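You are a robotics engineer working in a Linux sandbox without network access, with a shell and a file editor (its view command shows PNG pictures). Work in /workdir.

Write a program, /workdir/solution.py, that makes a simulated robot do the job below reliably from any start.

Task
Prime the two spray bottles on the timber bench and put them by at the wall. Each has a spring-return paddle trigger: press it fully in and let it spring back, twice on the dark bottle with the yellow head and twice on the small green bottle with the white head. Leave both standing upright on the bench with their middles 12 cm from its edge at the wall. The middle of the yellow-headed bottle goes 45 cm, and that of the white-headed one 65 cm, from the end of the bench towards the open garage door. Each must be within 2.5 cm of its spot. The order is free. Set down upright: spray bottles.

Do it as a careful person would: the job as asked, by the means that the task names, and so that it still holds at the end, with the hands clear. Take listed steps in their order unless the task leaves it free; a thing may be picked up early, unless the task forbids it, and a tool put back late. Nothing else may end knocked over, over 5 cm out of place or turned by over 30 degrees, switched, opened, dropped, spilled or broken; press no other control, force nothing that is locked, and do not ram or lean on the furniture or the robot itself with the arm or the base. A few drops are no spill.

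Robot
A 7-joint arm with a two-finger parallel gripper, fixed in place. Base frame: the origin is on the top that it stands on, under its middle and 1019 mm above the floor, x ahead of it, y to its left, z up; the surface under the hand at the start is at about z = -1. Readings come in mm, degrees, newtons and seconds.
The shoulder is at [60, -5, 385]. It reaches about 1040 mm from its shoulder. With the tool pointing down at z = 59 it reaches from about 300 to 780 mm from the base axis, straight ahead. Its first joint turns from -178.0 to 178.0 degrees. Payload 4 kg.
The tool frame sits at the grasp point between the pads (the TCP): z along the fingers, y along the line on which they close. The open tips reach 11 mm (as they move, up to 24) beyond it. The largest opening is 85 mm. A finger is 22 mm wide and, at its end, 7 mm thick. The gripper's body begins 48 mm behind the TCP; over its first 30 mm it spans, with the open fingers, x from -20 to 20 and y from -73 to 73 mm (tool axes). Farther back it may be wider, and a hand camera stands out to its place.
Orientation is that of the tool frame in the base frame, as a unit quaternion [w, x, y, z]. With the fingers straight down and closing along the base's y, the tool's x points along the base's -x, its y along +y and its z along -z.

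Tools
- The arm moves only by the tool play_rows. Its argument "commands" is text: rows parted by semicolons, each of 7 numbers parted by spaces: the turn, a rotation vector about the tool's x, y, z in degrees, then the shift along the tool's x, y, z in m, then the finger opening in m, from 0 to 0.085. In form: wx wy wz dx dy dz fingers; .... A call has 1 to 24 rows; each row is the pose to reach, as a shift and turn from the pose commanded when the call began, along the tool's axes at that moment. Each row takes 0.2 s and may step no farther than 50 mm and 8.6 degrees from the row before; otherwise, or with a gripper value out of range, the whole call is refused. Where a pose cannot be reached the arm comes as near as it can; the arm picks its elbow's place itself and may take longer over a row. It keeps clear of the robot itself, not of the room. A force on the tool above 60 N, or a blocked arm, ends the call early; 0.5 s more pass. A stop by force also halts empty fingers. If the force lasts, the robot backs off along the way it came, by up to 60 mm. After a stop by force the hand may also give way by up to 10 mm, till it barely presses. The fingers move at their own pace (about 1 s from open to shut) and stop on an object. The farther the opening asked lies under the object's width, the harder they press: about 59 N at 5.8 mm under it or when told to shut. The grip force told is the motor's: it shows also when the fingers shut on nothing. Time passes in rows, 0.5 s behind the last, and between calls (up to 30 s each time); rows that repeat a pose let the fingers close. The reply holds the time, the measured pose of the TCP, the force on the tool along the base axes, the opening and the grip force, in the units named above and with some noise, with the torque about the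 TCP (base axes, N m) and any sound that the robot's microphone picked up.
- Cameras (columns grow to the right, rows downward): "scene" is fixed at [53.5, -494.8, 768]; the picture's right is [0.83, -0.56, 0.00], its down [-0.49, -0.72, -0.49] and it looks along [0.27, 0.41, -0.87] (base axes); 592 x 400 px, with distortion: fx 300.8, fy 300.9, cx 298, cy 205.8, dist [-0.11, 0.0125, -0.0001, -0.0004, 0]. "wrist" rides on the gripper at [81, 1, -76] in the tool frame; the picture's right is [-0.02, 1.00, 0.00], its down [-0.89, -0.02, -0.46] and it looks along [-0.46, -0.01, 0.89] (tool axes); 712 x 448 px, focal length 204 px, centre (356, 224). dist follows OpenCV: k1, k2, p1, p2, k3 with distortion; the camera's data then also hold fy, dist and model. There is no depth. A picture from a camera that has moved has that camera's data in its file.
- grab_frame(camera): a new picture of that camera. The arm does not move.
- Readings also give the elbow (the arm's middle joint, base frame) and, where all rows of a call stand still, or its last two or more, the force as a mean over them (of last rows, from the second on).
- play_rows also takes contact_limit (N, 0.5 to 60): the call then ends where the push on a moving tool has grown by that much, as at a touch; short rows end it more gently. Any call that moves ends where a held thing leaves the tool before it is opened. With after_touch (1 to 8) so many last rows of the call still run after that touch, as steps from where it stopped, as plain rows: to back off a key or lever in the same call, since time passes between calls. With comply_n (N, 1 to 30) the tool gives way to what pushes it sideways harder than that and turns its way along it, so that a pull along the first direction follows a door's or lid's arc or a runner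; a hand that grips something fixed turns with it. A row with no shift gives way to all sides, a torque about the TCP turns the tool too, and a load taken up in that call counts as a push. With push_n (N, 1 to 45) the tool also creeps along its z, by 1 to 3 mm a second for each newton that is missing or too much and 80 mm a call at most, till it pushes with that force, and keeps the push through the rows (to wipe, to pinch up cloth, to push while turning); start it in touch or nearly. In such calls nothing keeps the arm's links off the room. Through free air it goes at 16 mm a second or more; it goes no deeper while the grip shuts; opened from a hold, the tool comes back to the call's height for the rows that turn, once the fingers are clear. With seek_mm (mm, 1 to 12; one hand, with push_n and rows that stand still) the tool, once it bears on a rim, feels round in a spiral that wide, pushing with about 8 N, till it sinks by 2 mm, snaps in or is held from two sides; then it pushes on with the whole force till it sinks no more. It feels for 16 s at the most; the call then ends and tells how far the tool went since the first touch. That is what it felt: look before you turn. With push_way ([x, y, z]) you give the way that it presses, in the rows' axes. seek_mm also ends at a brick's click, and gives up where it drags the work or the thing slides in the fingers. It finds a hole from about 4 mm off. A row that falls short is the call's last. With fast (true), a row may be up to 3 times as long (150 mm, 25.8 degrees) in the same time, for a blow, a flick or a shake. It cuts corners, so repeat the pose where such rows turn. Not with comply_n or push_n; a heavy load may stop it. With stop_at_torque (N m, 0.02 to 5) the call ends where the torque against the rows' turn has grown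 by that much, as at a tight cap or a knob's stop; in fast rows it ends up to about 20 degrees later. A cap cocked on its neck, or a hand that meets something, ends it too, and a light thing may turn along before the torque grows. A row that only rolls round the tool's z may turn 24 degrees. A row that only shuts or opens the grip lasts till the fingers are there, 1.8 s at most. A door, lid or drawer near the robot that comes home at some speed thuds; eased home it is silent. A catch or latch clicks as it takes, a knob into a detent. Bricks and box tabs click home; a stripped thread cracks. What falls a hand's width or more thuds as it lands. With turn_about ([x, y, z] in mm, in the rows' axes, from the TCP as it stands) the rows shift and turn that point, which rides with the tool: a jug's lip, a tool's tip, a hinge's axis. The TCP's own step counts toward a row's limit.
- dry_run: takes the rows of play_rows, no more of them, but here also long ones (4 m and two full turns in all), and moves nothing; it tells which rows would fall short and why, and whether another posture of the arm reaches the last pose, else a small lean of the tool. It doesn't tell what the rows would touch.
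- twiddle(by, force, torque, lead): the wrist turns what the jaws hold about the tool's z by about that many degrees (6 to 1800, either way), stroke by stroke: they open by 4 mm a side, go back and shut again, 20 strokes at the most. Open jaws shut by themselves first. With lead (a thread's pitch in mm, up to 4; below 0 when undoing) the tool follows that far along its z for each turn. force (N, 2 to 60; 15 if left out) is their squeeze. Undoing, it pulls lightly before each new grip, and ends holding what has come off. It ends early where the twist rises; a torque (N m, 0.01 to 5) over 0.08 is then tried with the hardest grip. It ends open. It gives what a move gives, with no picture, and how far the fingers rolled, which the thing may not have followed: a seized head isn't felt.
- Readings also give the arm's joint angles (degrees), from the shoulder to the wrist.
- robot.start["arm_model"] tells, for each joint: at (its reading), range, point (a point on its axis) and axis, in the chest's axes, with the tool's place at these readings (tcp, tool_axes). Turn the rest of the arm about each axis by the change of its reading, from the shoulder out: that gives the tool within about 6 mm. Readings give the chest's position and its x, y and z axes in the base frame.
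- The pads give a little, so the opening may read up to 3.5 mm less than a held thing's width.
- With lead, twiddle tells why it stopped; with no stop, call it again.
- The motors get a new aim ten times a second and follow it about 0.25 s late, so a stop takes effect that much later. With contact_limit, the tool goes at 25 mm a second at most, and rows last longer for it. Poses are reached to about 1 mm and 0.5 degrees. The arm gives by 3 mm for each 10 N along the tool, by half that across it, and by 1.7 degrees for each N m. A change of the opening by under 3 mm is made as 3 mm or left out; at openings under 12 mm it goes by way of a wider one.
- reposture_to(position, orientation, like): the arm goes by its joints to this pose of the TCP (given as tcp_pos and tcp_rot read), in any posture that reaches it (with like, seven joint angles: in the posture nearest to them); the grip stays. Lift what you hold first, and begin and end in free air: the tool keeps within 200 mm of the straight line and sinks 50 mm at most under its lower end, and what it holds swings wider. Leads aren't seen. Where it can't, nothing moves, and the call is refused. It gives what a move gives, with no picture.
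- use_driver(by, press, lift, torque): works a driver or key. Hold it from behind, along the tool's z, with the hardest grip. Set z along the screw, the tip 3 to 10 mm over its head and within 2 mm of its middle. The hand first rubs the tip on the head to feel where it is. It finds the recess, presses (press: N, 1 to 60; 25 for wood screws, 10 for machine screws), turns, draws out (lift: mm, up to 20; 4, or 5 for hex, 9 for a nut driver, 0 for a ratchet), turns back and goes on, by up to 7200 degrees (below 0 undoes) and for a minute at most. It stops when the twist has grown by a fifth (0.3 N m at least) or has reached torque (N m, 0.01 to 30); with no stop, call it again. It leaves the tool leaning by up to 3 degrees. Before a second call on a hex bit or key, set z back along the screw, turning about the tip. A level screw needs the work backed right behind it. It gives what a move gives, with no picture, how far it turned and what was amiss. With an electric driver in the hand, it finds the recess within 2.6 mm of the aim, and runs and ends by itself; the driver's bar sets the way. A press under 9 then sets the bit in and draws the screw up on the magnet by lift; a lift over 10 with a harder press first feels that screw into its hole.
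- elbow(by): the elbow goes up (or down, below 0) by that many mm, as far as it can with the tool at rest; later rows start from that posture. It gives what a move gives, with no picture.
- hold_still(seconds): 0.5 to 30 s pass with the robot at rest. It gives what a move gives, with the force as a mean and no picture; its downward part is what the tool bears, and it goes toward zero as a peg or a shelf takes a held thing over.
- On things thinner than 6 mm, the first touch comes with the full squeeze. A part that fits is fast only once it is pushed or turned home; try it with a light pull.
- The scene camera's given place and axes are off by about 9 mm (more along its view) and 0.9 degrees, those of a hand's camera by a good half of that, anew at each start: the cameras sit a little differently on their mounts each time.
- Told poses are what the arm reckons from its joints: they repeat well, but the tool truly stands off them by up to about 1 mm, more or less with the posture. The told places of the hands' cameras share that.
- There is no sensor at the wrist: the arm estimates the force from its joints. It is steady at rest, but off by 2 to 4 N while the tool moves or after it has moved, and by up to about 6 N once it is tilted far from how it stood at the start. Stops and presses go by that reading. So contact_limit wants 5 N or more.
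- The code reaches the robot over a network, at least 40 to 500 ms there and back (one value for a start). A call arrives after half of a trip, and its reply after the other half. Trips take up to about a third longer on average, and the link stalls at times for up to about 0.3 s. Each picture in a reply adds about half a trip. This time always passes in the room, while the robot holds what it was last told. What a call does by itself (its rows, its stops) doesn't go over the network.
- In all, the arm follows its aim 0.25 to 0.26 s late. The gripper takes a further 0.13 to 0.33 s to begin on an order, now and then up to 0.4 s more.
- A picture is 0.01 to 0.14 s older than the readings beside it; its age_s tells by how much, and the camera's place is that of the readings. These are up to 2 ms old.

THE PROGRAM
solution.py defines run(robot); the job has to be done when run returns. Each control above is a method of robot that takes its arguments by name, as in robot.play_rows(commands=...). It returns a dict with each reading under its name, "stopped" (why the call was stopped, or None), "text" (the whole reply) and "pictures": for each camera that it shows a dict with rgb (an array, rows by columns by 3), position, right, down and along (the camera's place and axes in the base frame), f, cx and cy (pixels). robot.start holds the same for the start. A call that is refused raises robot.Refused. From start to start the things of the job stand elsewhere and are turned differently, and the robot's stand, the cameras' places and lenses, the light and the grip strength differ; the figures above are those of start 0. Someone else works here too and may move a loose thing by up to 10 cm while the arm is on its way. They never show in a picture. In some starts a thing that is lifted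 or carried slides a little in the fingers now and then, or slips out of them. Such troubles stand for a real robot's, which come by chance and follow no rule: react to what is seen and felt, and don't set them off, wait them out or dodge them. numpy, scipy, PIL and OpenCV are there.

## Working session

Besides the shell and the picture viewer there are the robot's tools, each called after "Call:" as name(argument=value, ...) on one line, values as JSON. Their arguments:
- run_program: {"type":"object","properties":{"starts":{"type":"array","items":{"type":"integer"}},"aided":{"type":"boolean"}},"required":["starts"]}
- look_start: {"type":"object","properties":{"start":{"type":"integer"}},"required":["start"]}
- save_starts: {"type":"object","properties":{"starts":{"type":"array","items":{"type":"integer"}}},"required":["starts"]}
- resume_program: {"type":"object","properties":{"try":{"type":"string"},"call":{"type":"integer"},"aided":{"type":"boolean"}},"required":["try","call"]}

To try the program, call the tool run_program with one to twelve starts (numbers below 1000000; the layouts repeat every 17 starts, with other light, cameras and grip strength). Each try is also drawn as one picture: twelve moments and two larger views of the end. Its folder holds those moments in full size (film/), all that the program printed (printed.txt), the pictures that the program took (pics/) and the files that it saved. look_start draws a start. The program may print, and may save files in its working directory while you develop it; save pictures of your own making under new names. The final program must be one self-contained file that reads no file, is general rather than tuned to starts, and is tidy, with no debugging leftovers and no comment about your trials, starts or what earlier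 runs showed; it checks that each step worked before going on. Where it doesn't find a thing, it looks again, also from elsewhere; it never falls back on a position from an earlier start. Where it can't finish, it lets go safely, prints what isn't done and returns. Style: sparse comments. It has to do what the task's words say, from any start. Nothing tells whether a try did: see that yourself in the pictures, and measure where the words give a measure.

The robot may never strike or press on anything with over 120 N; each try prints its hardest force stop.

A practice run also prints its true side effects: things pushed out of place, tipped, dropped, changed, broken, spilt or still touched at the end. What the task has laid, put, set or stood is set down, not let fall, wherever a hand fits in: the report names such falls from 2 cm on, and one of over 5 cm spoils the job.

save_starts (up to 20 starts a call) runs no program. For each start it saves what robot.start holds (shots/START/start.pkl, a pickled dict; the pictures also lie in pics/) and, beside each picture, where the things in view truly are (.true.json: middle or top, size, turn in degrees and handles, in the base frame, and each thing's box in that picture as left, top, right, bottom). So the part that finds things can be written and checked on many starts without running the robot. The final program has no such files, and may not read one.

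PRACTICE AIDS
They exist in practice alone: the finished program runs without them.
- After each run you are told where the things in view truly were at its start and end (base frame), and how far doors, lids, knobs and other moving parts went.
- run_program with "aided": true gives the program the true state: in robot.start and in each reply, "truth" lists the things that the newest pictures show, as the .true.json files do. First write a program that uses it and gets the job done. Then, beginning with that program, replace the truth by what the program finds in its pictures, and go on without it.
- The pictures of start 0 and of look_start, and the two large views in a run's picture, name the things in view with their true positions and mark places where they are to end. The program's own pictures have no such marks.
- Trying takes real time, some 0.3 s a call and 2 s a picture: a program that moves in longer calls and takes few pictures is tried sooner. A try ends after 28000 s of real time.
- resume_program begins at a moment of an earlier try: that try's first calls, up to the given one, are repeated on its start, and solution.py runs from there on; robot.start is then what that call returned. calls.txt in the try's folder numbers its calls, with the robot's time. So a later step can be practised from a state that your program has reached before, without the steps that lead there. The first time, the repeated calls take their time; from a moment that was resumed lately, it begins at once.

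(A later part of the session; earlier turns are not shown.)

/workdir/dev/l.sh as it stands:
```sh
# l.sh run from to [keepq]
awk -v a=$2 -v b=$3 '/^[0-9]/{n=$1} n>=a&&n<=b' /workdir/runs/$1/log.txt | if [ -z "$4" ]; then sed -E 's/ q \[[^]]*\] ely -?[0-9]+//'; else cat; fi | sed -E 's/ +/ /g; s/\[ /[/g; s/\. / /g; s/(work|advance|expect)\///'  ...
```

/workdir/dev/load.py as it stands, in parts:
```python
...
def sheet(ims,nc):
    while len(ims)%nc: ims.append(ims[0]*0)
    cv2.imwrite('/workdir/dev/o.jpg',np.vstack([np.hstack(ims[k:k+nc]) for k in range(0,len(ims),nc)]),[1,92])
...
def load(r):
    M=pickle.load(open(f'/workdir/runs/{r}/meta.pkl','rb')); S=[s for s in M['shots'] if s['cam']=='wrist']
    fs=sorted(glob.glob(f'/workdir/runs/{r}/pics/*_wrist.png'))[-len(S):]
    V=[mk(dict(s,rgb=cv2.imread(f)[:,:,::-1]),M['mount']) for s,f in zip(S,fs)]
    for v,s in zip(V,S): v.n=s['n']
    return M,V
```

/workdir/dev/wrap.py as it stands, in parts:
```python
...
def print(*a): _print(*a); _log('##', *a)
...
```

Call:
run_program(starts=[14,16,101,102,103,104], aided=true)

```text
start 14: the program ran to its end; ended at 229 s after 124 calls; force stops 0; side effects: none; picture: runs/017_start14/film.png
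truly, at the start (base frame, mm): spray trigger middle [714.0, 259.0, 208.0], turned to -0.0 degrees (shut 0.0, open 24.0); small spray bottle trigger middle [422.0, -15.0, 163.0], turned to -0.0 degrees (shut 0.0, open 20.0); weed spray bottle middle [746.0, 247.0, 128.0], turned -21.0 degrees; timber bench top top [360.0, 23.0, -7.0], turned 6.0 degrees; small spray bottle middle [453.0, -11.0, 99.0], turned 6.0 degrees; sander switch middle [654.0, -133.0, 113.0], slid to 0.0 (shut 0.0, open 12.0); orbital sander middle [710.0, -86.0, 71.0], turned -2.0 degrees; sander pad middle [661.0, -84.0, 0.0], turned to 0.0 degrees (shut 0.0, open 360.0); insulating tape middle [890.0, -133.0, 3.0], turned 46.0 degrees
truly, at the end (base frame, mm): spray trigger middle [547.0, 211.0, 208.0], turned to -0.0 degrees (shut 0.0, open 24.0); small spray bottle trigger middle [351.0, 182.0, 163.0], turned to -0.0 degrees (shut 0.0, open 20.0); weed spray bottle middle [580.0, 207.0, 128.0], turned -6.0 degrees; timber bench top top [360.0, 23.0, -7.0], turned 6.0 degrees; small spray bottle middle [382.0, 186.0, 99.0], turned 8.0 degrees
truly, parts that move: spray trigger turns from 0 (shut) to 24 (open) degrees: -0 at the start, -0 to 24 on the way, -0 at the end; small spray bottle trigger turns from 0 (shut) to 20 (open) degrees: -0 at the start, -0 to 20 on the way, -0 at the end; sander switch slides from 0 (shut) to 12 (open) mm: 0 at the start, 0 to 0 on the way, 0 at the end; sander pad turns from 0 (shut) to 360 (open) degrees: 0 at the start, 0 to 0 on the way, 0 at the end
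Done: the white-headed bottle had 2 of 2 strokes and stands 1 mm from its spot.
Done: the yellow-headed bottle had 2 of 2 strokes and stands 1 mm from its spot.
calls 122 pics 35 cpu 11

start 16: the program ran to its end; ended at 200 s after 140 calls; force stops 0; side effects: none; picture: runs/017_start16/film.png
truly, at the start (base frame, mm): spray trigger middle [741.0, 125.0, 213.0], turned to -0.0 degrees (shut 0.0, open 24.0); small spray bottle trigger middle [488.0, -19.0, 179.0], turned to -0.0 degrees (shut 0.0, open 20.0); weed spray bottle middle [771.0, 116.0, 132.0], turned -16.0 degrees; timber bench top top [407.0, 48.0, -3.0], turned 5.0 degrees; small spray bottle middle [519.0, -17.0, 111.0], turned 5.0 degrees; sander switch middle [696.0, -116.0, 117.0], slid to 0.0 (shut 0.0, open 12.0); orbital sander middle [753.0, -70.0, 75.0], turned -3.0 degrees; sander pad middle [705.0, -67.0, 4.0], turned to 0.0 degrees (shut 0.0, open 360.0)
truly, at the end (base frame, mm): spray trigger middle [604.0, 231.0, 213.0], turned to -0.0 degrees (shut 0.0, open 24.0); small spray bottle trigger middle [411.0, 204.0, 179.0], turned to -0.0 degrees (shut 0.0, open 20.0); weed spray bottle middle [635.0, 226.0, 132.0], turned -9.0 degrees; timber bench top top [407.0, 48.0, -3.0], turned 5.0 degrees; small spray bottle middle [442.0, 207.0, 111.0], turned 5.0 degrees; sander switch middle [696.0, -116.0, 117.0], slid to 0.0 (shut 0.0, open 12.0)
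truly, parts that move: spray trigger turns from 0 (shut) to 24 (open) degrees: -0 at the start, -0 to 24 on the way, -0 at the end; small spray bottle trigger turns from 0 (shut) to 20 (open) degrees: -0 at the start, -0 to 20 on the way, -0 at the end; sander switch slides from 0 (shut) to 12 (open) mm: 0 at the start, 0 to 0 on the way, 0 at the end; sander pad turns from 0 (shut) to 360 (open) degrees: 0 at the start, 0 to 0 on the way, 0 at the end
Setback: the yellow-headed bottle slipped.
Done: the white-headed bottle had 2 of 2 strokes and stands 4 mm from its spot.
Done: the yellow-headed bottle had 2 of 2 strokes and stands 3 mm from its spot.
calls 137 pics 39 cpu 9

start 101: the program ran to its end; ended at 294 s after 161 calls; force stops 0; side effects: none; picture: runs/017_start101/film.png
truly, at the start (base frame, mm): spray trigger middle [741.0, 125.0, 213.0], turned to -0.0 degrees (shut 0.0, open 24.0); small spray bottle trigger middle [488.0, -19.0, 179.0], turned to -0.0 degrees (shut 0.0, open 20.0); weed spray bottle middle [771.0, 116.0, 132.0], turned -16.0 degrees; timber bench top top [407.0, 48.0, -3.0], turned 5.0 degrees; small spray bottle middle [519.0, -17.0, 111.0], turned 5.0 degrees; sander switch middle [696.0, -116.0, 117.0], slid to 0.0 (shut 0.0, open 12.0); orbital sander middle [753.0, -70.0, 75.0], turned -3.0 degrees
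truly, at the end (base frame, mm): spray trigger middle [600.0, 228.0, 213.0], turned to -0.0 degrees (shut 0.0, open 24.0); small spray bottle trigger middle [402.0, 201.0, 179.0], turned to -0.0 degrees (shut 0.0, open 20.0); weed spray bottle middle [632.0, 223.0, 132.0], turned -8.0 degrees; timber bench top top [407.0, 48.0, -3.0], turned 5.0 degrees; small spray bottle middle [433.0, 205.0, 111.0], turned 8.0 degrees
truly, parts that move: spray trigger turns from 0 (shut) to 24 (open) degrees: -0 at the start, -0 to 24 on the way, -0 at the end; small spray bottle trigger turns from 0 (shut) to 20 (open) degrees: -0 at the start, -0 to 20 on the way, -0 at the end; sander switch slides from 0 (shut) to 12 (open) mm: 0 at the start, 0 to 0 on the way, 0 at the end; sander pad turns from 0 (shut) to 360 (open) degrees: 0 at the start, 0 to 0 on the way, 0 at the end
Setback: the white-headed bottle slipped.
Setback: the yellow-headed bottle did not come up with the fingers.
Setback: the yellow-headed bottle slipped.
Done: the white-headed bottle had 2 of 2 strokes and stands 2 mm from its spot.
Done: the yellow-headed bottle had 2 of 2 strokes and stands 1 mm from its spot.
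calls 157 pics 45 cpu 10

start 102: the program ran to its end; ended at 235 s after 153 calls; force stops 0; side effects: none; picture: runs/017_start102/film.png
truly, at the start (base frame, mm): spray trigger middle [725.0, 152.0, 212.0], turned to -0.0 degrees (shut 0.0, open 24.0); small spray bottle trigger middle [464.0, 101.0, 189.0], turned to -0.0 degrees (shut 0.0, open 20.0); weed spray bottle middle [754.0, 136.0, 132.0], turned -28.0 degrees; timber bench top top [389.0, -13.0, -1.0], turned 1.0 degrees; small spray bottle middle [495.0, 101.0, 118.0], turned 1.0 degrees; sander switch middle [665.0, -198.0, 119.0], slid to 0.0 (shut 0.0, open 12.0); orbital sander middle [725.0, -156.0, 77.0], turned -7.0 degrees; sander pad middle [677.0, -150.0, 5.0], turned to 0.0 degrees (shut 0.0, open 360.0); insulating tape middle [879.0, -222.0, 8.0], turned 15.0 degrees
truly, at the end (base frame, mm): spray trigger middle [594.0, 155.0, 212.0], turned to -0.0 degrees (shut 0.0, open 24.0); small spray bottle trigger middle [398.0, 139.0, 189.0], turned to -0.0 degrees (shut 0.0, open 20.0); weed spray bottle middle [627.0, 149.0, 132.0], turned -10.0 degrees; timber bench top top [389.0, -13.0, -1.0], turned 1.0 degrees; small spray bottle middle [429.0, 141.0, 118.0], turned 3.0 degrees
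truly, parts that move: spray trigger turns from 0 (shut) to 24 (open) degrees: -0 at the start, -0 to 24 on the way, -0 at the end; small spray bottle trigger turns from 0 (shut) to 20 (open) degrees: -0 at the start, -0 to 20 on the way, -0 at the end; sander switch slides from 0 (shut) to 12 (open) mm: 0 at the start, 0 to 0 on the way, 0 at the end; sander pad turns from 0 (shut) to 360 (open) degrees: 0 at the start, 0 to 0 on the way, 0 at the end
Setback: the yellow-headed bottle slipped.
Setback: the yellow-headed bottle slipped.
Done: the white-headed bottle had 2 of 2 strokes and stands 3 mm from its spot.
Done: the yellow-headed bottle had 2 of 2 strokes and stands 3 mm from its spot.
calls 149 pics 44 cpu 9

start 103: the program ran to its end; ended at 244 s after 157 calls; force stops 0; side effects: none; picture: runs/017_start103/film.png
truly, at the start (base frame, mm): spray trigger middle [689.0, 107.0, 205.0], turned to -0.0 degrees (shut 0.0, open 24.0); small spray bottle trigger middle [508.0, 68.0, 191.0], turned to -0.0 degrees (shut 0.0, open 20.0); weed spray bottle middle [719.0, 98.0, 127.0], turned -17.0 degrees; timber bench top top [424.0, 52.0, -4.0], turned -1.0 degrees; small spray bottle middle [539.0, 68.0, 118.0], turned -1.0 degrees; sander switch middle [696.0, -139.0, 116.0], slid to 0.0 (shut 0.0, open 12.0); orbital sander middle [757.0, -98.0, 74.0], turned -9.0 degrees; sander pad middle [710.0, -91.0, 3.0], turned to 0.0 degrees (shut 0.0, open 360.0)
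truly, at the end (base frame, mm): spray trigger middle [636.0, 213.0, 205.0], turned to -0.0 degrees (shut 0.0, open 24.0); small spray bottle trigger middle [435.0, 207.0, 191.0], turned to -0.0 degrees (shut 0.0, open 20.0); weed spray bottle middle [667.0, 207.0, 127.0], turned -13.0 degrees; timber bench top top [424.0, 52.0, -4.0], turned -1.0 degrees; small spray bottle middle [466.0, 208.0, 118.0], turned 3.0 degrees
truly, parts that move: spray trigger turns from 0 (shut) to 24 (open) degrees: -0 at the start, -0 to 24 on the way, -0 at the end; small spray bottle trigger turns from 0 (shut) to 20 (open) degrees: -0 at the start, -0 to 20 on the way, -0 at the end; sander switch slides from 0 (shut) to 12 (open) mm: 0 at the start, 0 to 0 on the way, 0 at the end; sander pad turns from 0 (shut) to 360 (open) degrees: 0 at the start, 0 to 0 on the way, 0 at the end
Setback: stopped in row 3: the held thing left the tool; the commanded pose is now the measured one.
Setback: the yellow-headed bottle is not where it was last seen.
Done: the white-headed bottle had 2 of 2 strokes and stands 2 mm from its spot.
Done: the yellow-headed bottle had 2 of 2 strokes and stands 2 mm from its spot.
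calls 154 pics 45 cpu 11

start 104: the program ran to its end; ended at 355 s after 214 calls; force stops 0; side effects: none; picture: runs/017_start104/film.png
truly, at the start (base frame, mm): spray trigger middle [752.0, 82.0, 201.0], turned to -0.0 degrees (shut 0.0, open 24.0); small spray bottle trigger middle [500.0, -91.0, 172.0], turned to -0.0 degrees (shut 0.0, open 20.0); weed spray bottle middle [784.0, 82.0, 123.0], turned 0.0 degrees; timber bench top top [420.0, 30.0, -7.0], turned 1.0 degrees; small spray bottle middle [530.0, -91.0, 105.0], turned 1.0 degrees; sander switch middle [697.0, -155.0, 113.0], slid to 0.0 (shut 0.0, open 12.0); orbital sander middle [757.0, -113.0, 71.0], turned -7.0 degrees; sander pad middle [709.0, -107.0, -1.0], turned to 0.0 degrees (shut 0.0, open 360.0)
truly, at the end (base frame, mm): spray trigger middle [623.0, 192.0, 201.0], turned to -0.0 degrees (shut 0.0, open 24.0); small spray bottle trigger middle [432.0, 185.0, 172.0], turned to -0.0 degrees (shut 0.0, open 20.0); weed spray bottle middle [656.0, 192.0, 123.0], turned -1.0 degrees; timber bench top top [420.0, 30.0, -7.0], turned 1.0 degrees; small spray bottle middle [462.0, 185.0, 105.0], turned 1.0 degrees
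truly, parts that move: spray trigger turns from 0 (shut) to 24 (open) degrees: -0 at the start, -0 to 24 on the way, -0 at the end; small spray bottle trigger turns from 0 (shut) to 20 (open) degrees: -0 at the start, -0 to 20 on the way, -0 at the end; sander switch slides from 0 (shut) to 12 (open) mm: 0 at the start, 0 to 0 on the way, 0 at the end; sander pad turns from 0 (shut) to 360 (open) degrees: 0 at the start, 0 to 0 on the way, 0 at the end
Setback: the yellow-headed bottle slipped.
Setback: the yellow-headed bottle slipped.
Setback: the yellow-headed bottle slipped.
Setback: the yellow-headed bottle slipped.
Setback: the yellow-headed bottle did not come up with the fingers.
Done: the white-headed bottle had 2 of 2 strokes and stands 2 mm from its spot.
Done: the yellow-headed bottle had 2 of 2 strokes and stands 6 mm from its spot.
calls 207 pics 58 cpu 10
```

```bash
cd /workdir && python3 dev/sum.py 017; grep -h "elbow:\|REFUSED" runs/017_start10[12]/log.txt | cut -c1-150 | head -5; cat > dev/h.py <<'E'
import re,sys,glob
for r in sorted(sum((glob.glob(f'/workdir/runs/{a}*') for a in sys.argv[1:]),[])):
    L=open(r+'/log.txt').read().split('\n'); cur=[]; prev=None
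    def flush(tail):
        if not cur: return
        P=[np.array(c[0]) for c in cur]; k=0 if len(cur[1][4])<2 else int(np.argmin([np.hypot(*(np.array(b[0])-P[1])[:2]) for b in cur[1][4]]))
        if tail or ALL: print(r[-9:],'sw'[k],cur[0][5],' '.join(f"{c[1]:.1f}"+(f"/{c[2]}" if i==1 or abs(c[2]-cur[i-1][2])>.5 and 1<i<len(cur)-1 else '')+(f"(z{c[4][k][2]-cur[0][4][k][2]}"+(f" t{c[4][k][1]}" if c[4][k][1]>1 else '')+")" if c[4] else '') for i,c in enumerate(cur[:-1])),tail[-22:])
        cur.clear()
    import numpy as np,os; ALL=os.environ.get('ALL')
    for l in L:
        m=re.match(r'(\d+) \d+s (\S+) \[([^]]*)\].* F \[([^]]*)\] op \S+/(\S+) (\d+)N',l)
        if m:
            c=(list(map(float,m[3].split())),float(m[4].split()[2]),float(m[5]),int(m[6]),[(list(map(float,a.split())),int(t),int(z)) for a,t,z in re.findall(r' [sw]\[([^]]*)\] y\S+ t(\d+) z(-?\d+)',l)],m[1])
            if 'haul' in m[2] or (cur and 'set_down' in m[2]):
                if not cur: cur.append(prev)
                cur.append(c)
            else: flush('')
            prev=c
        elif l.startswith('##'): flush(l)
E
ALL=1 python3 dev/h.py 017; grep -B14 -A22 "not where" runs/017_start103/log.txt | grep -v " pic " | sed -E 's/ q \[[^]]*\] ely -?[0-9]+ F \[[^]]*\]//; s/ +/ /g' | cut -c1-170
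```

```text
017_start101 B(-5,-4,1,-0.3) [-6 -6] [-6 -4] tilt2 sup0.76 err[1 2 2 1] q357 [24 82 95] ely141 47N carries4 setb3
017_start102 B(-2,-3,1,-0.4) [-4 -6] [-5  0] tilt2 sup0.69 err[2 1 1 1] q357 [34 78 93] ely141 68N carries4 setb2
017_start103 B(-5,-5,1,0.6) [-4 -4] [-3 -3] tilt3 sup0.18 err[29 10  2  1] q357 [21 77 96] ely117 50N carries3 setb2
017_start104 B(1,-5,-0,-0.3) [-1 -6] [-7 -1] tilt4 sup0.78 err[2 1 1 1] q357 [40 69 95] ely131 39N carries7 setb5
017_start14 B(-3,-1,3,0.3) [-5  0] [-6 -1] tilt2 sup0.70 err[1 1 2 1] q357 [65 92 89] ely172 78N carries2 setb0
017_start16 B(1,-5,0,-0.2) [ 3 -5] [-3 -2] tilt1 sup0.79 err[1 1 2 1] q357 [52 83 93] ely155 24N carries3 setb1
  elbow: time: 38.1 tcp_pos: [439.2, 21.4, 399.9] tcp_rot: [0.12, -0.695, 0.698, 0.122] wrist_force: [1.7, 1.7, 0.7] moment: [-0.13, 0.4, 0.04] openi
  elbow: time: 43.6 tcp_pos: [527.6, -16.2, 399.7] tcp_rot: [-0.005, 0.995, 0.041, 0.088] wrist_force: [1.7, -0.6, 0.3] moment: [-0.01, 0.47, 0.08] o
  elbow: time: 81.0 tcp_pos: [448.2, 157.3, 399.1] tcp_rot: [0.001, 0.999, 0.002, 0.038] wrist_force: [1.6, 0.5, 0.3] moment: [-0.08, 0.26, 0.01] ope
  elbow: time: 86.2 tcp_pos: [778.8, 112.4, 402.1] tcp_rot: [0.03, 0.967, -0.137, 0.214] wrist_force: [1.2, -0.7, 1.4] moment: [0.15, 0.4, 0.09] open
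  elbow: time: 110.5 tcp_pos: [719.9, 44.7, 400.8] tcp_rot: [0.062, -0.704, 0.705, 0.058] wrist_force: [1.3, 0.0, 0.4] moment: [-0.13, 0.36, 0.09] op
_start101 s 24 0.4(z0) 0.4/24.4(z0) -2.2(z14) -2.6(z13) -1.9(z14) -0.5(z14) -2.2(z14) -1.9(z14) 2.7(z0) 1.3(z0) 1.1/54.0(z0) headed bottle slipped.
_start101 w 47 -0.4(z0) -0.2/24.4(z0) 1.2(z0) 1.9(z0) 1.9/56.8(z0) e up with the fingers.
_start101 w 62 0.0(z0) 0.1/24.4(z0) -4.7(z13) -2.7(z14) -2.6(z13) -2.2(z14) -2.3(z14) 3.4(z0) 1.8(z0) 1.7/56.8(z0) headed bottle slipped.
_start101 w 84 1.6(z0) 1.4/24.4(z0) -2.5(z14) -3.9(z15) -0.2(z0) 2.3/56.8(z0) 
_start102 s 24 1.7(z0) 1.7/24.1(z0) -3.6(z13) -3.6(z14) -1.7(z14) 3.2(z0) 0.5/54.4(z0) 
_start102 w 41 0.8(z0) 1.3/25.2(z0) -3.9(z12) 3.7/25.9(z0 t2) -1.3/25.2(z-1) 1.2/57.6(z0) headed bottle slipped.
_start102 w 59 0.7(z0) 2.1/25.2(z0) -5.8(z13) 0.3(z0) -3.1(z0) -0.8/57.6(z0) headed bottle slipped.
_start102 w 75 0.9(z0) 0.7/25.2(z0) -5.8(z13) -4.9(z13) -4.9(z14) -0.2(z0) 1.0/57.6(z0) 
_start103 s 24 1.2(z0) 1.5/24.4(z0) -4.1(z14) -4.0(z14) -5.0(z14) -4.7(z15) -4.8(z15) -1.0(z0) 0.2/54.7(z0) 
_start103 w 43 2.2(z0) 2.2/24.4(z0) -5.9(z13) -2.3(z14) -2.0(z14) -2.9(z8) -0.8(z0) 0.7/57.5(z0) 
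_start103 w 143 2.0(z0) 2.0/24.4(z0) -5.5(z14) -4.0(z14) 0.1(z0) -1.1/57.5(z0) 
_start104 s 24 1.2(z0) -0.1/23.6(z0) -3.2(z14) -3.0(z13) -2.1(z13) -2.1(z13) -5.2(z10) -2.8(z10) -2.9(z9) -3.4(z9) -3.9(z8) -1.1(z0) 1.0/54.0(z0) 
_start104 w 47 1.1(z0) 1.0/24.8(z0) -4.6(z12) -4.9(z13) -5.5(z13) 2.4(z0 t2) 1.4(z0 t2) 0.1/57.2(z0) headed bottle slipped.
_start104 w 67 0.6(z0) 0.5/24.8(z0) -6.9(z14) 1.9(z-2 t4) -2.4(z-2 t3) -0.9/57.6(z0) headed bottle slipped.
_start104 w 85 0.5(z0) 0.8/24.8(z0) -7.2(z14) -2.8(z14) 0.0(z0) 2.3/57.2(z0) headed bottle slipped.
_start104 w 101 1.7(z0) 1.7/24.8(z0) -4.6(z13) 0.1(z-1 t2) -1.7(z-1 t2) 1.1/57.2(z0) headed bottle slipped.
_start104 w 119 0.3(z0) -0.5/24.8(z0) -0.5(z0) -3.4(z0) -2.1/57.2(z0) e up with the fingers.
_start104 w 134 2.5(z0) 2.5/24.8(z0) -4.2(z14) -3.6(z13) -0.9(z0) 0.4/57.2(z0) 
7_start14 s 24 0.6(z0) 2.8/24.1(z0) -5.7(z13) -5.6(z14) -5.2(z14) -4.3(z14) -5.6(z14) -6.3(z14) -6.7(z14) -4.6(z0) 1.5/54.5(z0) 
7_start14 w 45 1.3(z0) 3.4/26.1(z0) -4.2(z15) -4.6(z15) -4.7(z14) -4.9(z14) -4.6(z15) -3.3(z14) 1.7(z0) 0.5/57.1(z0) 
7_start16 s 24 0.8(z0) 1.2/24.4(z0) -6.3(z12) -6.1(z13) -5.4(z13) -6.6(z13) -6.2(z13) -6.1(z12) -5.3(z12) -4.0(z0) -1.2/54.0(z0) 
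7_start16 w 45 -1.2(z0) -0.7/24.4(z0) -7.0(z16) -4.0(z15) -1.9(z0) -0.9/56.9(z0) headed bottle slipped.
7_start16 w 61 -0.5(z0) -0.5/24.4(z0) -5.2(z16) -4.3(z16) -4.9(z15) -4.1(z16) -4.9(z16) -1.1(z0) 0.3/56.9(z0) 
123 197s prime/stroke [644 203 178] op 66.4/65.9 5N s[466 208 118] y3 t0 z-4 g-0 w[654 210 127] y-14 t1 z-4 g0 
124 200s prime/stroke [653 199 179] op 36.4/42.4 34N s[466 208 118] y3 t0 z-4 g-0 w[653 212 128] y-12 t2 z-4 g24 
 fit w [661.5 205.4 -4.3 -14.5 0. 0. ] 0.918 0.968 g2.4 d [0. 0. 0.] sup nan err [ 0.9 -4.7 -1.6 -2.5 -1.4 0.2]
 fit w [653.8 205.9 -4.1 -13.8 -0.7 2.2] 0.918 0.968 g25.2 d [1.9 1.1 0.1] sup 1.00 err [-1.7 -3.9 -1.1 -1.8 -1.4 0.2]
 fit w [653.7 205.9 -4.1 -13.7 -0.6 2.2] 0.918 0.968 g25.2 d [1.9 0.9 0.1] sup 1.00 err [-1.8 -4.1 -1.1 -1.7 -1.4 0.2]
126 204s prime/stroke [645 204 179] op 66.4/65.9 0N s[466 208 118] y3 t0 z-4 g-0 w[634 213 127] y-14 t0 z-4 g-0 
127 205s prime/stroke [645 204 180] op 66.4/65.9 0N s[466 208 118] y3 t0 z-4 g-0 w[634 213 127] y-14 t0 z-4 g-0 
128 207s prime/stroke [645 204 179] op 85.0/85.3 0N s[466 208 118] y3 t0 z-4 g-0 w[628 213 128] y-14 t3 z-5 g-0 
 fit w [665. 201.2 -4.3 -13.2 0. 0. ] 0.918 0.968 g0.0 d [ 3.5 -4.1 0. ] sup 0.18 err [ 29.3 -10. -1.6 0.8 -1.4 0.2]
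130 208s prime/back_off [645 204 179] op 85.0/85.3 0N s[466 208 118] y3 t0 z-4 g-0 w[628 213 128] y-14 t3 z-5 g-0 
131 210s prime/back_off [622 116 179] op 85.0/85.3 0N s[466 208 118] y3 t0 z-4 g-0 w[631 208 127] y-14 t3 z-5 g-0 
132 212s prime/back_off [616 96 402] op 85.0/85.3 0N s[466 208 118] y3 t0 z-4 g-0 w[634 212 127] y-14 t0 z-4 g-0 
## Setback: the yellow-headed bottle is not where it was last seen.
133 214s work/locate [662 136 399] op 85.0/85.3 0N s[466 208 118] y3 t0 z-4 g-0 w[634 213 127] y-14 t0 z-4 g-0 
 fit w [641.7 210.2 -4.3 -13.6 0. 0. ] 0.918 0.968 g0.0 d [-19.8 4.8 0. ] sup 0.92 err [-0. -0.9 -0.5 0.4 -1.4 0.2]
135 218s work/locate [660 155 400] op 85.0/85.3 0N s[466 208 118] y3 t0 z-4 g-0 w[634 213 127] y-14 t0 z-4 g-0 
 fit w [641.6 210.8 -4.3 -13.1 0. 0. ] 0.918 0.968 g0.0 d [-0.1 0.7 -0. ] sup 0.90 0.90 err [-0.1 -0.4 -0.6 0.9 -1.4 0.2]
 elbow: time: 218.8 tcp_pos: [660.3, 154.9, 399.3] tcp_rot: [0.0, 0.977, -0.001, 0.214] wrist_force: [-1.6, -0.2, 1.0] moment: [0.09, -0.37, -0.02] 
137 219s work/carry [660 155 399] op 0.0/85.3 0N s[466 208 118] y3 t0 z-4 g-0 w[634 213 127] y-14 t0 z-4 g-0 
137 dry every row is in reach
138 221s work/carry [642 210 400] op 57.0/57.3 0N s[466 208 118] y3 t0 z-4 g-0 w[634 213 127] y-14 t0 z-4 g-0 
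 elbow: time: 221.8 tcp_pos: [641.8, 210.4, 400.0] tcp_rot: [0.009, 0.99, -0.111, 0.087] wrist_force: [-0.3, -2.8, -1.4] moment: [0.36, -0.26, 0.18]
139 222s work/carry [642 210 400] op 0.0/57.3 0N s[466 208 118] y3 t0 z-4 g-0 w[634 213 127] y-14 t0 z-4 g-0 
 fit w [642.3 211.5 -4.2 -14.3 0. 0. ] 0.918 0.968 g0.0 d [0.6 0.7 0. ] sup 0.83 err [ 0.6 0.5 -0.5 -0.3 -1.4 0.2]
141 223s work/carry [641 212 303] op 57.0/57.3 0N s[466 208 118] y3 t0 z-4 g-0 w[634 213 127] y-14 t0 z-4 g-0 
 fit w [642.2 211.6 -4. -12.8 0. 0. ] 0.918 0.968 g0.0 d [-0.1 0.1 0.2] sup 0.82 0.90 err [ 0.5 0.4 -0.3 1.2 -1.4 0.2]
143 227s work/carry [642 211 248] op 57.0/57.3 0N s[466 208 118] y3 t0 z-4 g-0 w[634 213 127] y-14 t0 z-4 g-0 
 fit w [642.9 212.3 -4. -13.2 0. 0. ] 0.918 0.968 g0.0 d [0.7 0.7 0. ] sup 0.96 err [ 1.2 1.1 -0.3 0.8 -1.4 0.2]
145 229s carry/haul [642 211 248] op 17.8/24.4 44N s[466 208 118] y3 t0 z-4 g-0 w[634 212 127] y-13 t0 z-4 g-0 
146 230s carry/haul [642 212 263] op 17.8/24.4 44N s[466 208 118] y3 t0 z-4 g-0 w[635 213 141] y-13 t1 z10 g-0 
```

```bash
cd /workdir && sh dev/l.sh 017_start103 56 128 | grep -E "stroke|##|^ fit" | grep -v nan | sed -E 's/s\[[^w]*w\[/w[/; s/ 0.918 0.968//' | awk '/fit w/{f=1} f' | cut -c1-150; python3 - <<'E'
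exec(open('dev/load.py').read())
M,V=load('017_start103'); S=[v for v in V if v.tcp[2]<200 and v.tcp[0]>600]
print([(v.n,v.tag) for v in S])
sheet([cv2.resize(v.rgb[170:,210:500,::-1],None,fx=1.5,fy=1.5) for v in S if v.tcp[1]>190],3)
E
```

```text
 fit w [673 203.5 -4.6 -12.2 0 0 ] g0.0 d [-0.6 0.5 0 ] sup 0.88 err [-0.7 1.2 -0.9 -0.2 -1.4 0.2]
 fit w [672.8 202.8 -4.3 -12.2 0 0 ] g0.0 d [-0.3 -0.7 0.3] sup 0.86 0.98 err [-1 0.5 -0.6 -0.2 -1.4 0.2]
 fit w [672.6 202.6 -4.3 -12.6 0 0 ] g0.0 d [-0.1 -0.2 0.1] sup 0.88 0.98 1.00 err [-1.1 0.3 -0.5 -0.6 -1.4 0.2]
 fit w [672.7 202.6 -4.2 -13.1 0 0 ] g0.0 d [0.1 -0 0.1] sup 0.88 0.98 1.00 1.00 err [-1 0.4 -0.5 -1.1 -1.4 0.2]
94 155s prime/stroke [656 201 180] F [0.1 0.4 0.7] op 85.0/85.3 0N w[666 204 127] y-12 t0 z-4 g-0 
95 156s prime/stroke [656 201 181] F [-0.3 1.7 1.4] op 66.4/67.2 5N w[666 205 127] y-13 t0 z-4 g0 
96 158s prime/stroke [655 200 179] F [-1 1.7 1.4] op 66.4/66.4 0N w[666 205 127] y-13 t0 z-4 g-0 
97 160s prime/stroke [664 196 181] F [-2.6 2.5 3.8] op 36.4/42.8 37N w[666 207 127] y-15 t0 z-4 g24 
 fit w [671.8 202.1 -4.1 -13.3 -0 0 ] g25.9 d [-0.8 -0.5 0.1] sup 1.00 err [-1.8 -3.1 -0.4 1.7 -1.4 0.2]
 fit w [671.8 202 -4.1 -13.2 0 0 ] g25.9 d [-0.8 -0.6 0.1] sup 1.00 err [-1.9 -3.2 -0.4 1.8 -1.4 0.2]
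99 165s prime/stroke [656 201 180] F [0.2 1.5 0.9] op 66.4/67.2 0N w[662 205 129] y-15 t3 z-5 g-0 
100 167s prime/stroke [656 201 180] F [-1 2.1 0.8] op 66.4/67.2 0N w[662 205 129] y-15 t3 z-5 g-0 
101 168s prime/stroke [656 201 180] F [-0.9 2.2 0.7] op 85.0/85.3 0N w[656 206 127] y-13 t1 z-4 g-0 
 fit w [663.6 203.4 -4.1 -12.9 0 0 ] g0.0 d [-9.1 0.8 0.1] sup 1.00 err [-0.1 -0.8 -0.4 0.1 -1.4 0.2]
 fit w [661.1 201.5 -3.8 -12.9 -0.5 0.6] g0.9 d [0.4 -0.3 0.3] sup 1.00 err [-1.1 -1.9 -0 0.1 -1.4 0.2]
 fit w [661.1 201.5 -3.8 -12.5 -0.5 0.6] g1.1 d [0.4 -0.3 0.3] sup 1.00 err [-1.1 -1.9 0 0.5 -1.4 0.2]
 fit w [661.1 201.5 -3.8 -12.4 -0.5 0.6] g1.3 d [0.3 -0.4 0.3] sup 1.00 err [-1.1 -2 0 0.6 -1.4 0.2]
103 170s prime/stroke [647 202 180] F [1.4 2.7 0.1] op 85.0/85.3 0N w[655 208 127] y-13 t0 z-4 g-0 
104 171s prime/stroke [647 201 181] F [0.5 2.6 0.7] op 66.4/65.9 6N w[656 207 127] y-14 t0 z-4 g2 
105 173s prime/stroke [646 202 179] F [-0.9 3.3 1.8] op 66.4/65.7 4N w[656 207 127] y-14 t0 z-4 g0 STOP stopped in row 3: the held thing left the tool
106 174s prime/stroke [647 202 181] F [1.1 2.7 2.5] op 66.4/65.9 7N w[656 207 127] y-14 t0 z-4 g1 
107 176s prime/stroke [646 202 179] F [0.3 2.3 0.7] op 85.0/84.8 0N w[655 208 127] y-14 t0 z-4 g-0 
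## Setback: stopped in row 3: the held thing left the tool; the commanded pose is now the measured one.
 fit w [662.6 205.7 -4.1 -13.7 0 0 ] g0.0 d [-1 2.3 0 ] sup 0.91 err [-0.1 -0.4 -0.4 0.3 -1.4 0.2]
 fit w [661 205.3 -4.1 -14.1 0 0 ] g0.0 d [-1.6 -0.4 0 ] sup 0.83 err [-1.7 -0.7 -0.3 -0.1 -1.4 0.2]
 fit w [661.7 205.5 -4.3 -14 0 0 ] g0.0 d [0.7 0.2 -0.2] sup 0.84 0.96 err [-1 -0.6 -0.5 -0 -1.4 0.2]
 fit w [661.5 205.4 -4.3 -14.1 0 0 ] g0.0 d [-0.2 -0.1 -0.1] sup 0.83 0.97 1.00 err [-1.2 -0.7 -0.6 -0.1 -1.4 0.2]
 fit w [661.5 205.4 -4.3 -14.5 0 0 ] g0.0 d [0 -0 0.] sup 0.82 0.97 1.00 1.00 err [-1.1 -0.7 -0.6 -0.5 -1.4 0.2]
121 193s prime/stroke [644 202 179] F [-0.5 1.4 2.1] op 85.0/84.8 0N w[655 208 127] y-14 t0 z-4 g-0 
122 195s prime/stroke [645 204 180] F [0.2 0.6 4.1] op 66.4/66.4 7N w[654 210 127] y-14 t1 z-4 g2 
123 197s prime/stroke [644 203 178] F [0.6 0.8 4.5] op 66.4/65.9 5N w[654 210 127] y-14 t1 z-4 g0 
124 200s prime/stroke [653 199 179] F [-1.7 2.9 3.8] op 36.4/42.4 34N w[653 212 128] y-12 t2 z-4 g24 
 fit w [653.8 205.9 -4.1 -13.8 -0.7 2.2] g25.2 d [1.9 1.1 0.1] sup 1.00 err [-1.7 -3.9 -1.1 -1.8 -1.4 0.2]
 fit w [653.7 205.9 -4.1 -13.7 -0.6 2.2] g25.2 d [1.9 0.9 0.1] sup 1.00 err [-1.8 -4.1 -1.1 -1.7 -1.4 0.2]
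126 204s prime/stroke [645 204 179] F [0.1 0.9 -0.2] op 66.4/65.9 0N w[634 213 127] y-14 t0 z-4 g-0 
127 205s prime/stroke [645 204 180] F [-0.1 1.8 0.6] op 66.4/65.9 0N w[634 213 127] y-14 t0 z-4 g-0 
128 207s prime/stroke [645 204 179] F [0.5 2.5 -1.2] op 85.0/85.3 0N w[628 213 128] y-14 t3 z-5 g-0 
[(89, 'expect/confirm'), (91, 'expect/confirm'), (93, 'expect/confirm'), (98, 'prime/stroke'), (102, 'expect/confirm'), (116, 'expect/confirm'), (118, 'expect/confirm'), (120, 'expect/confirm'), (125, 'prime/stroke'), (129, 'expect/confirm')]
```

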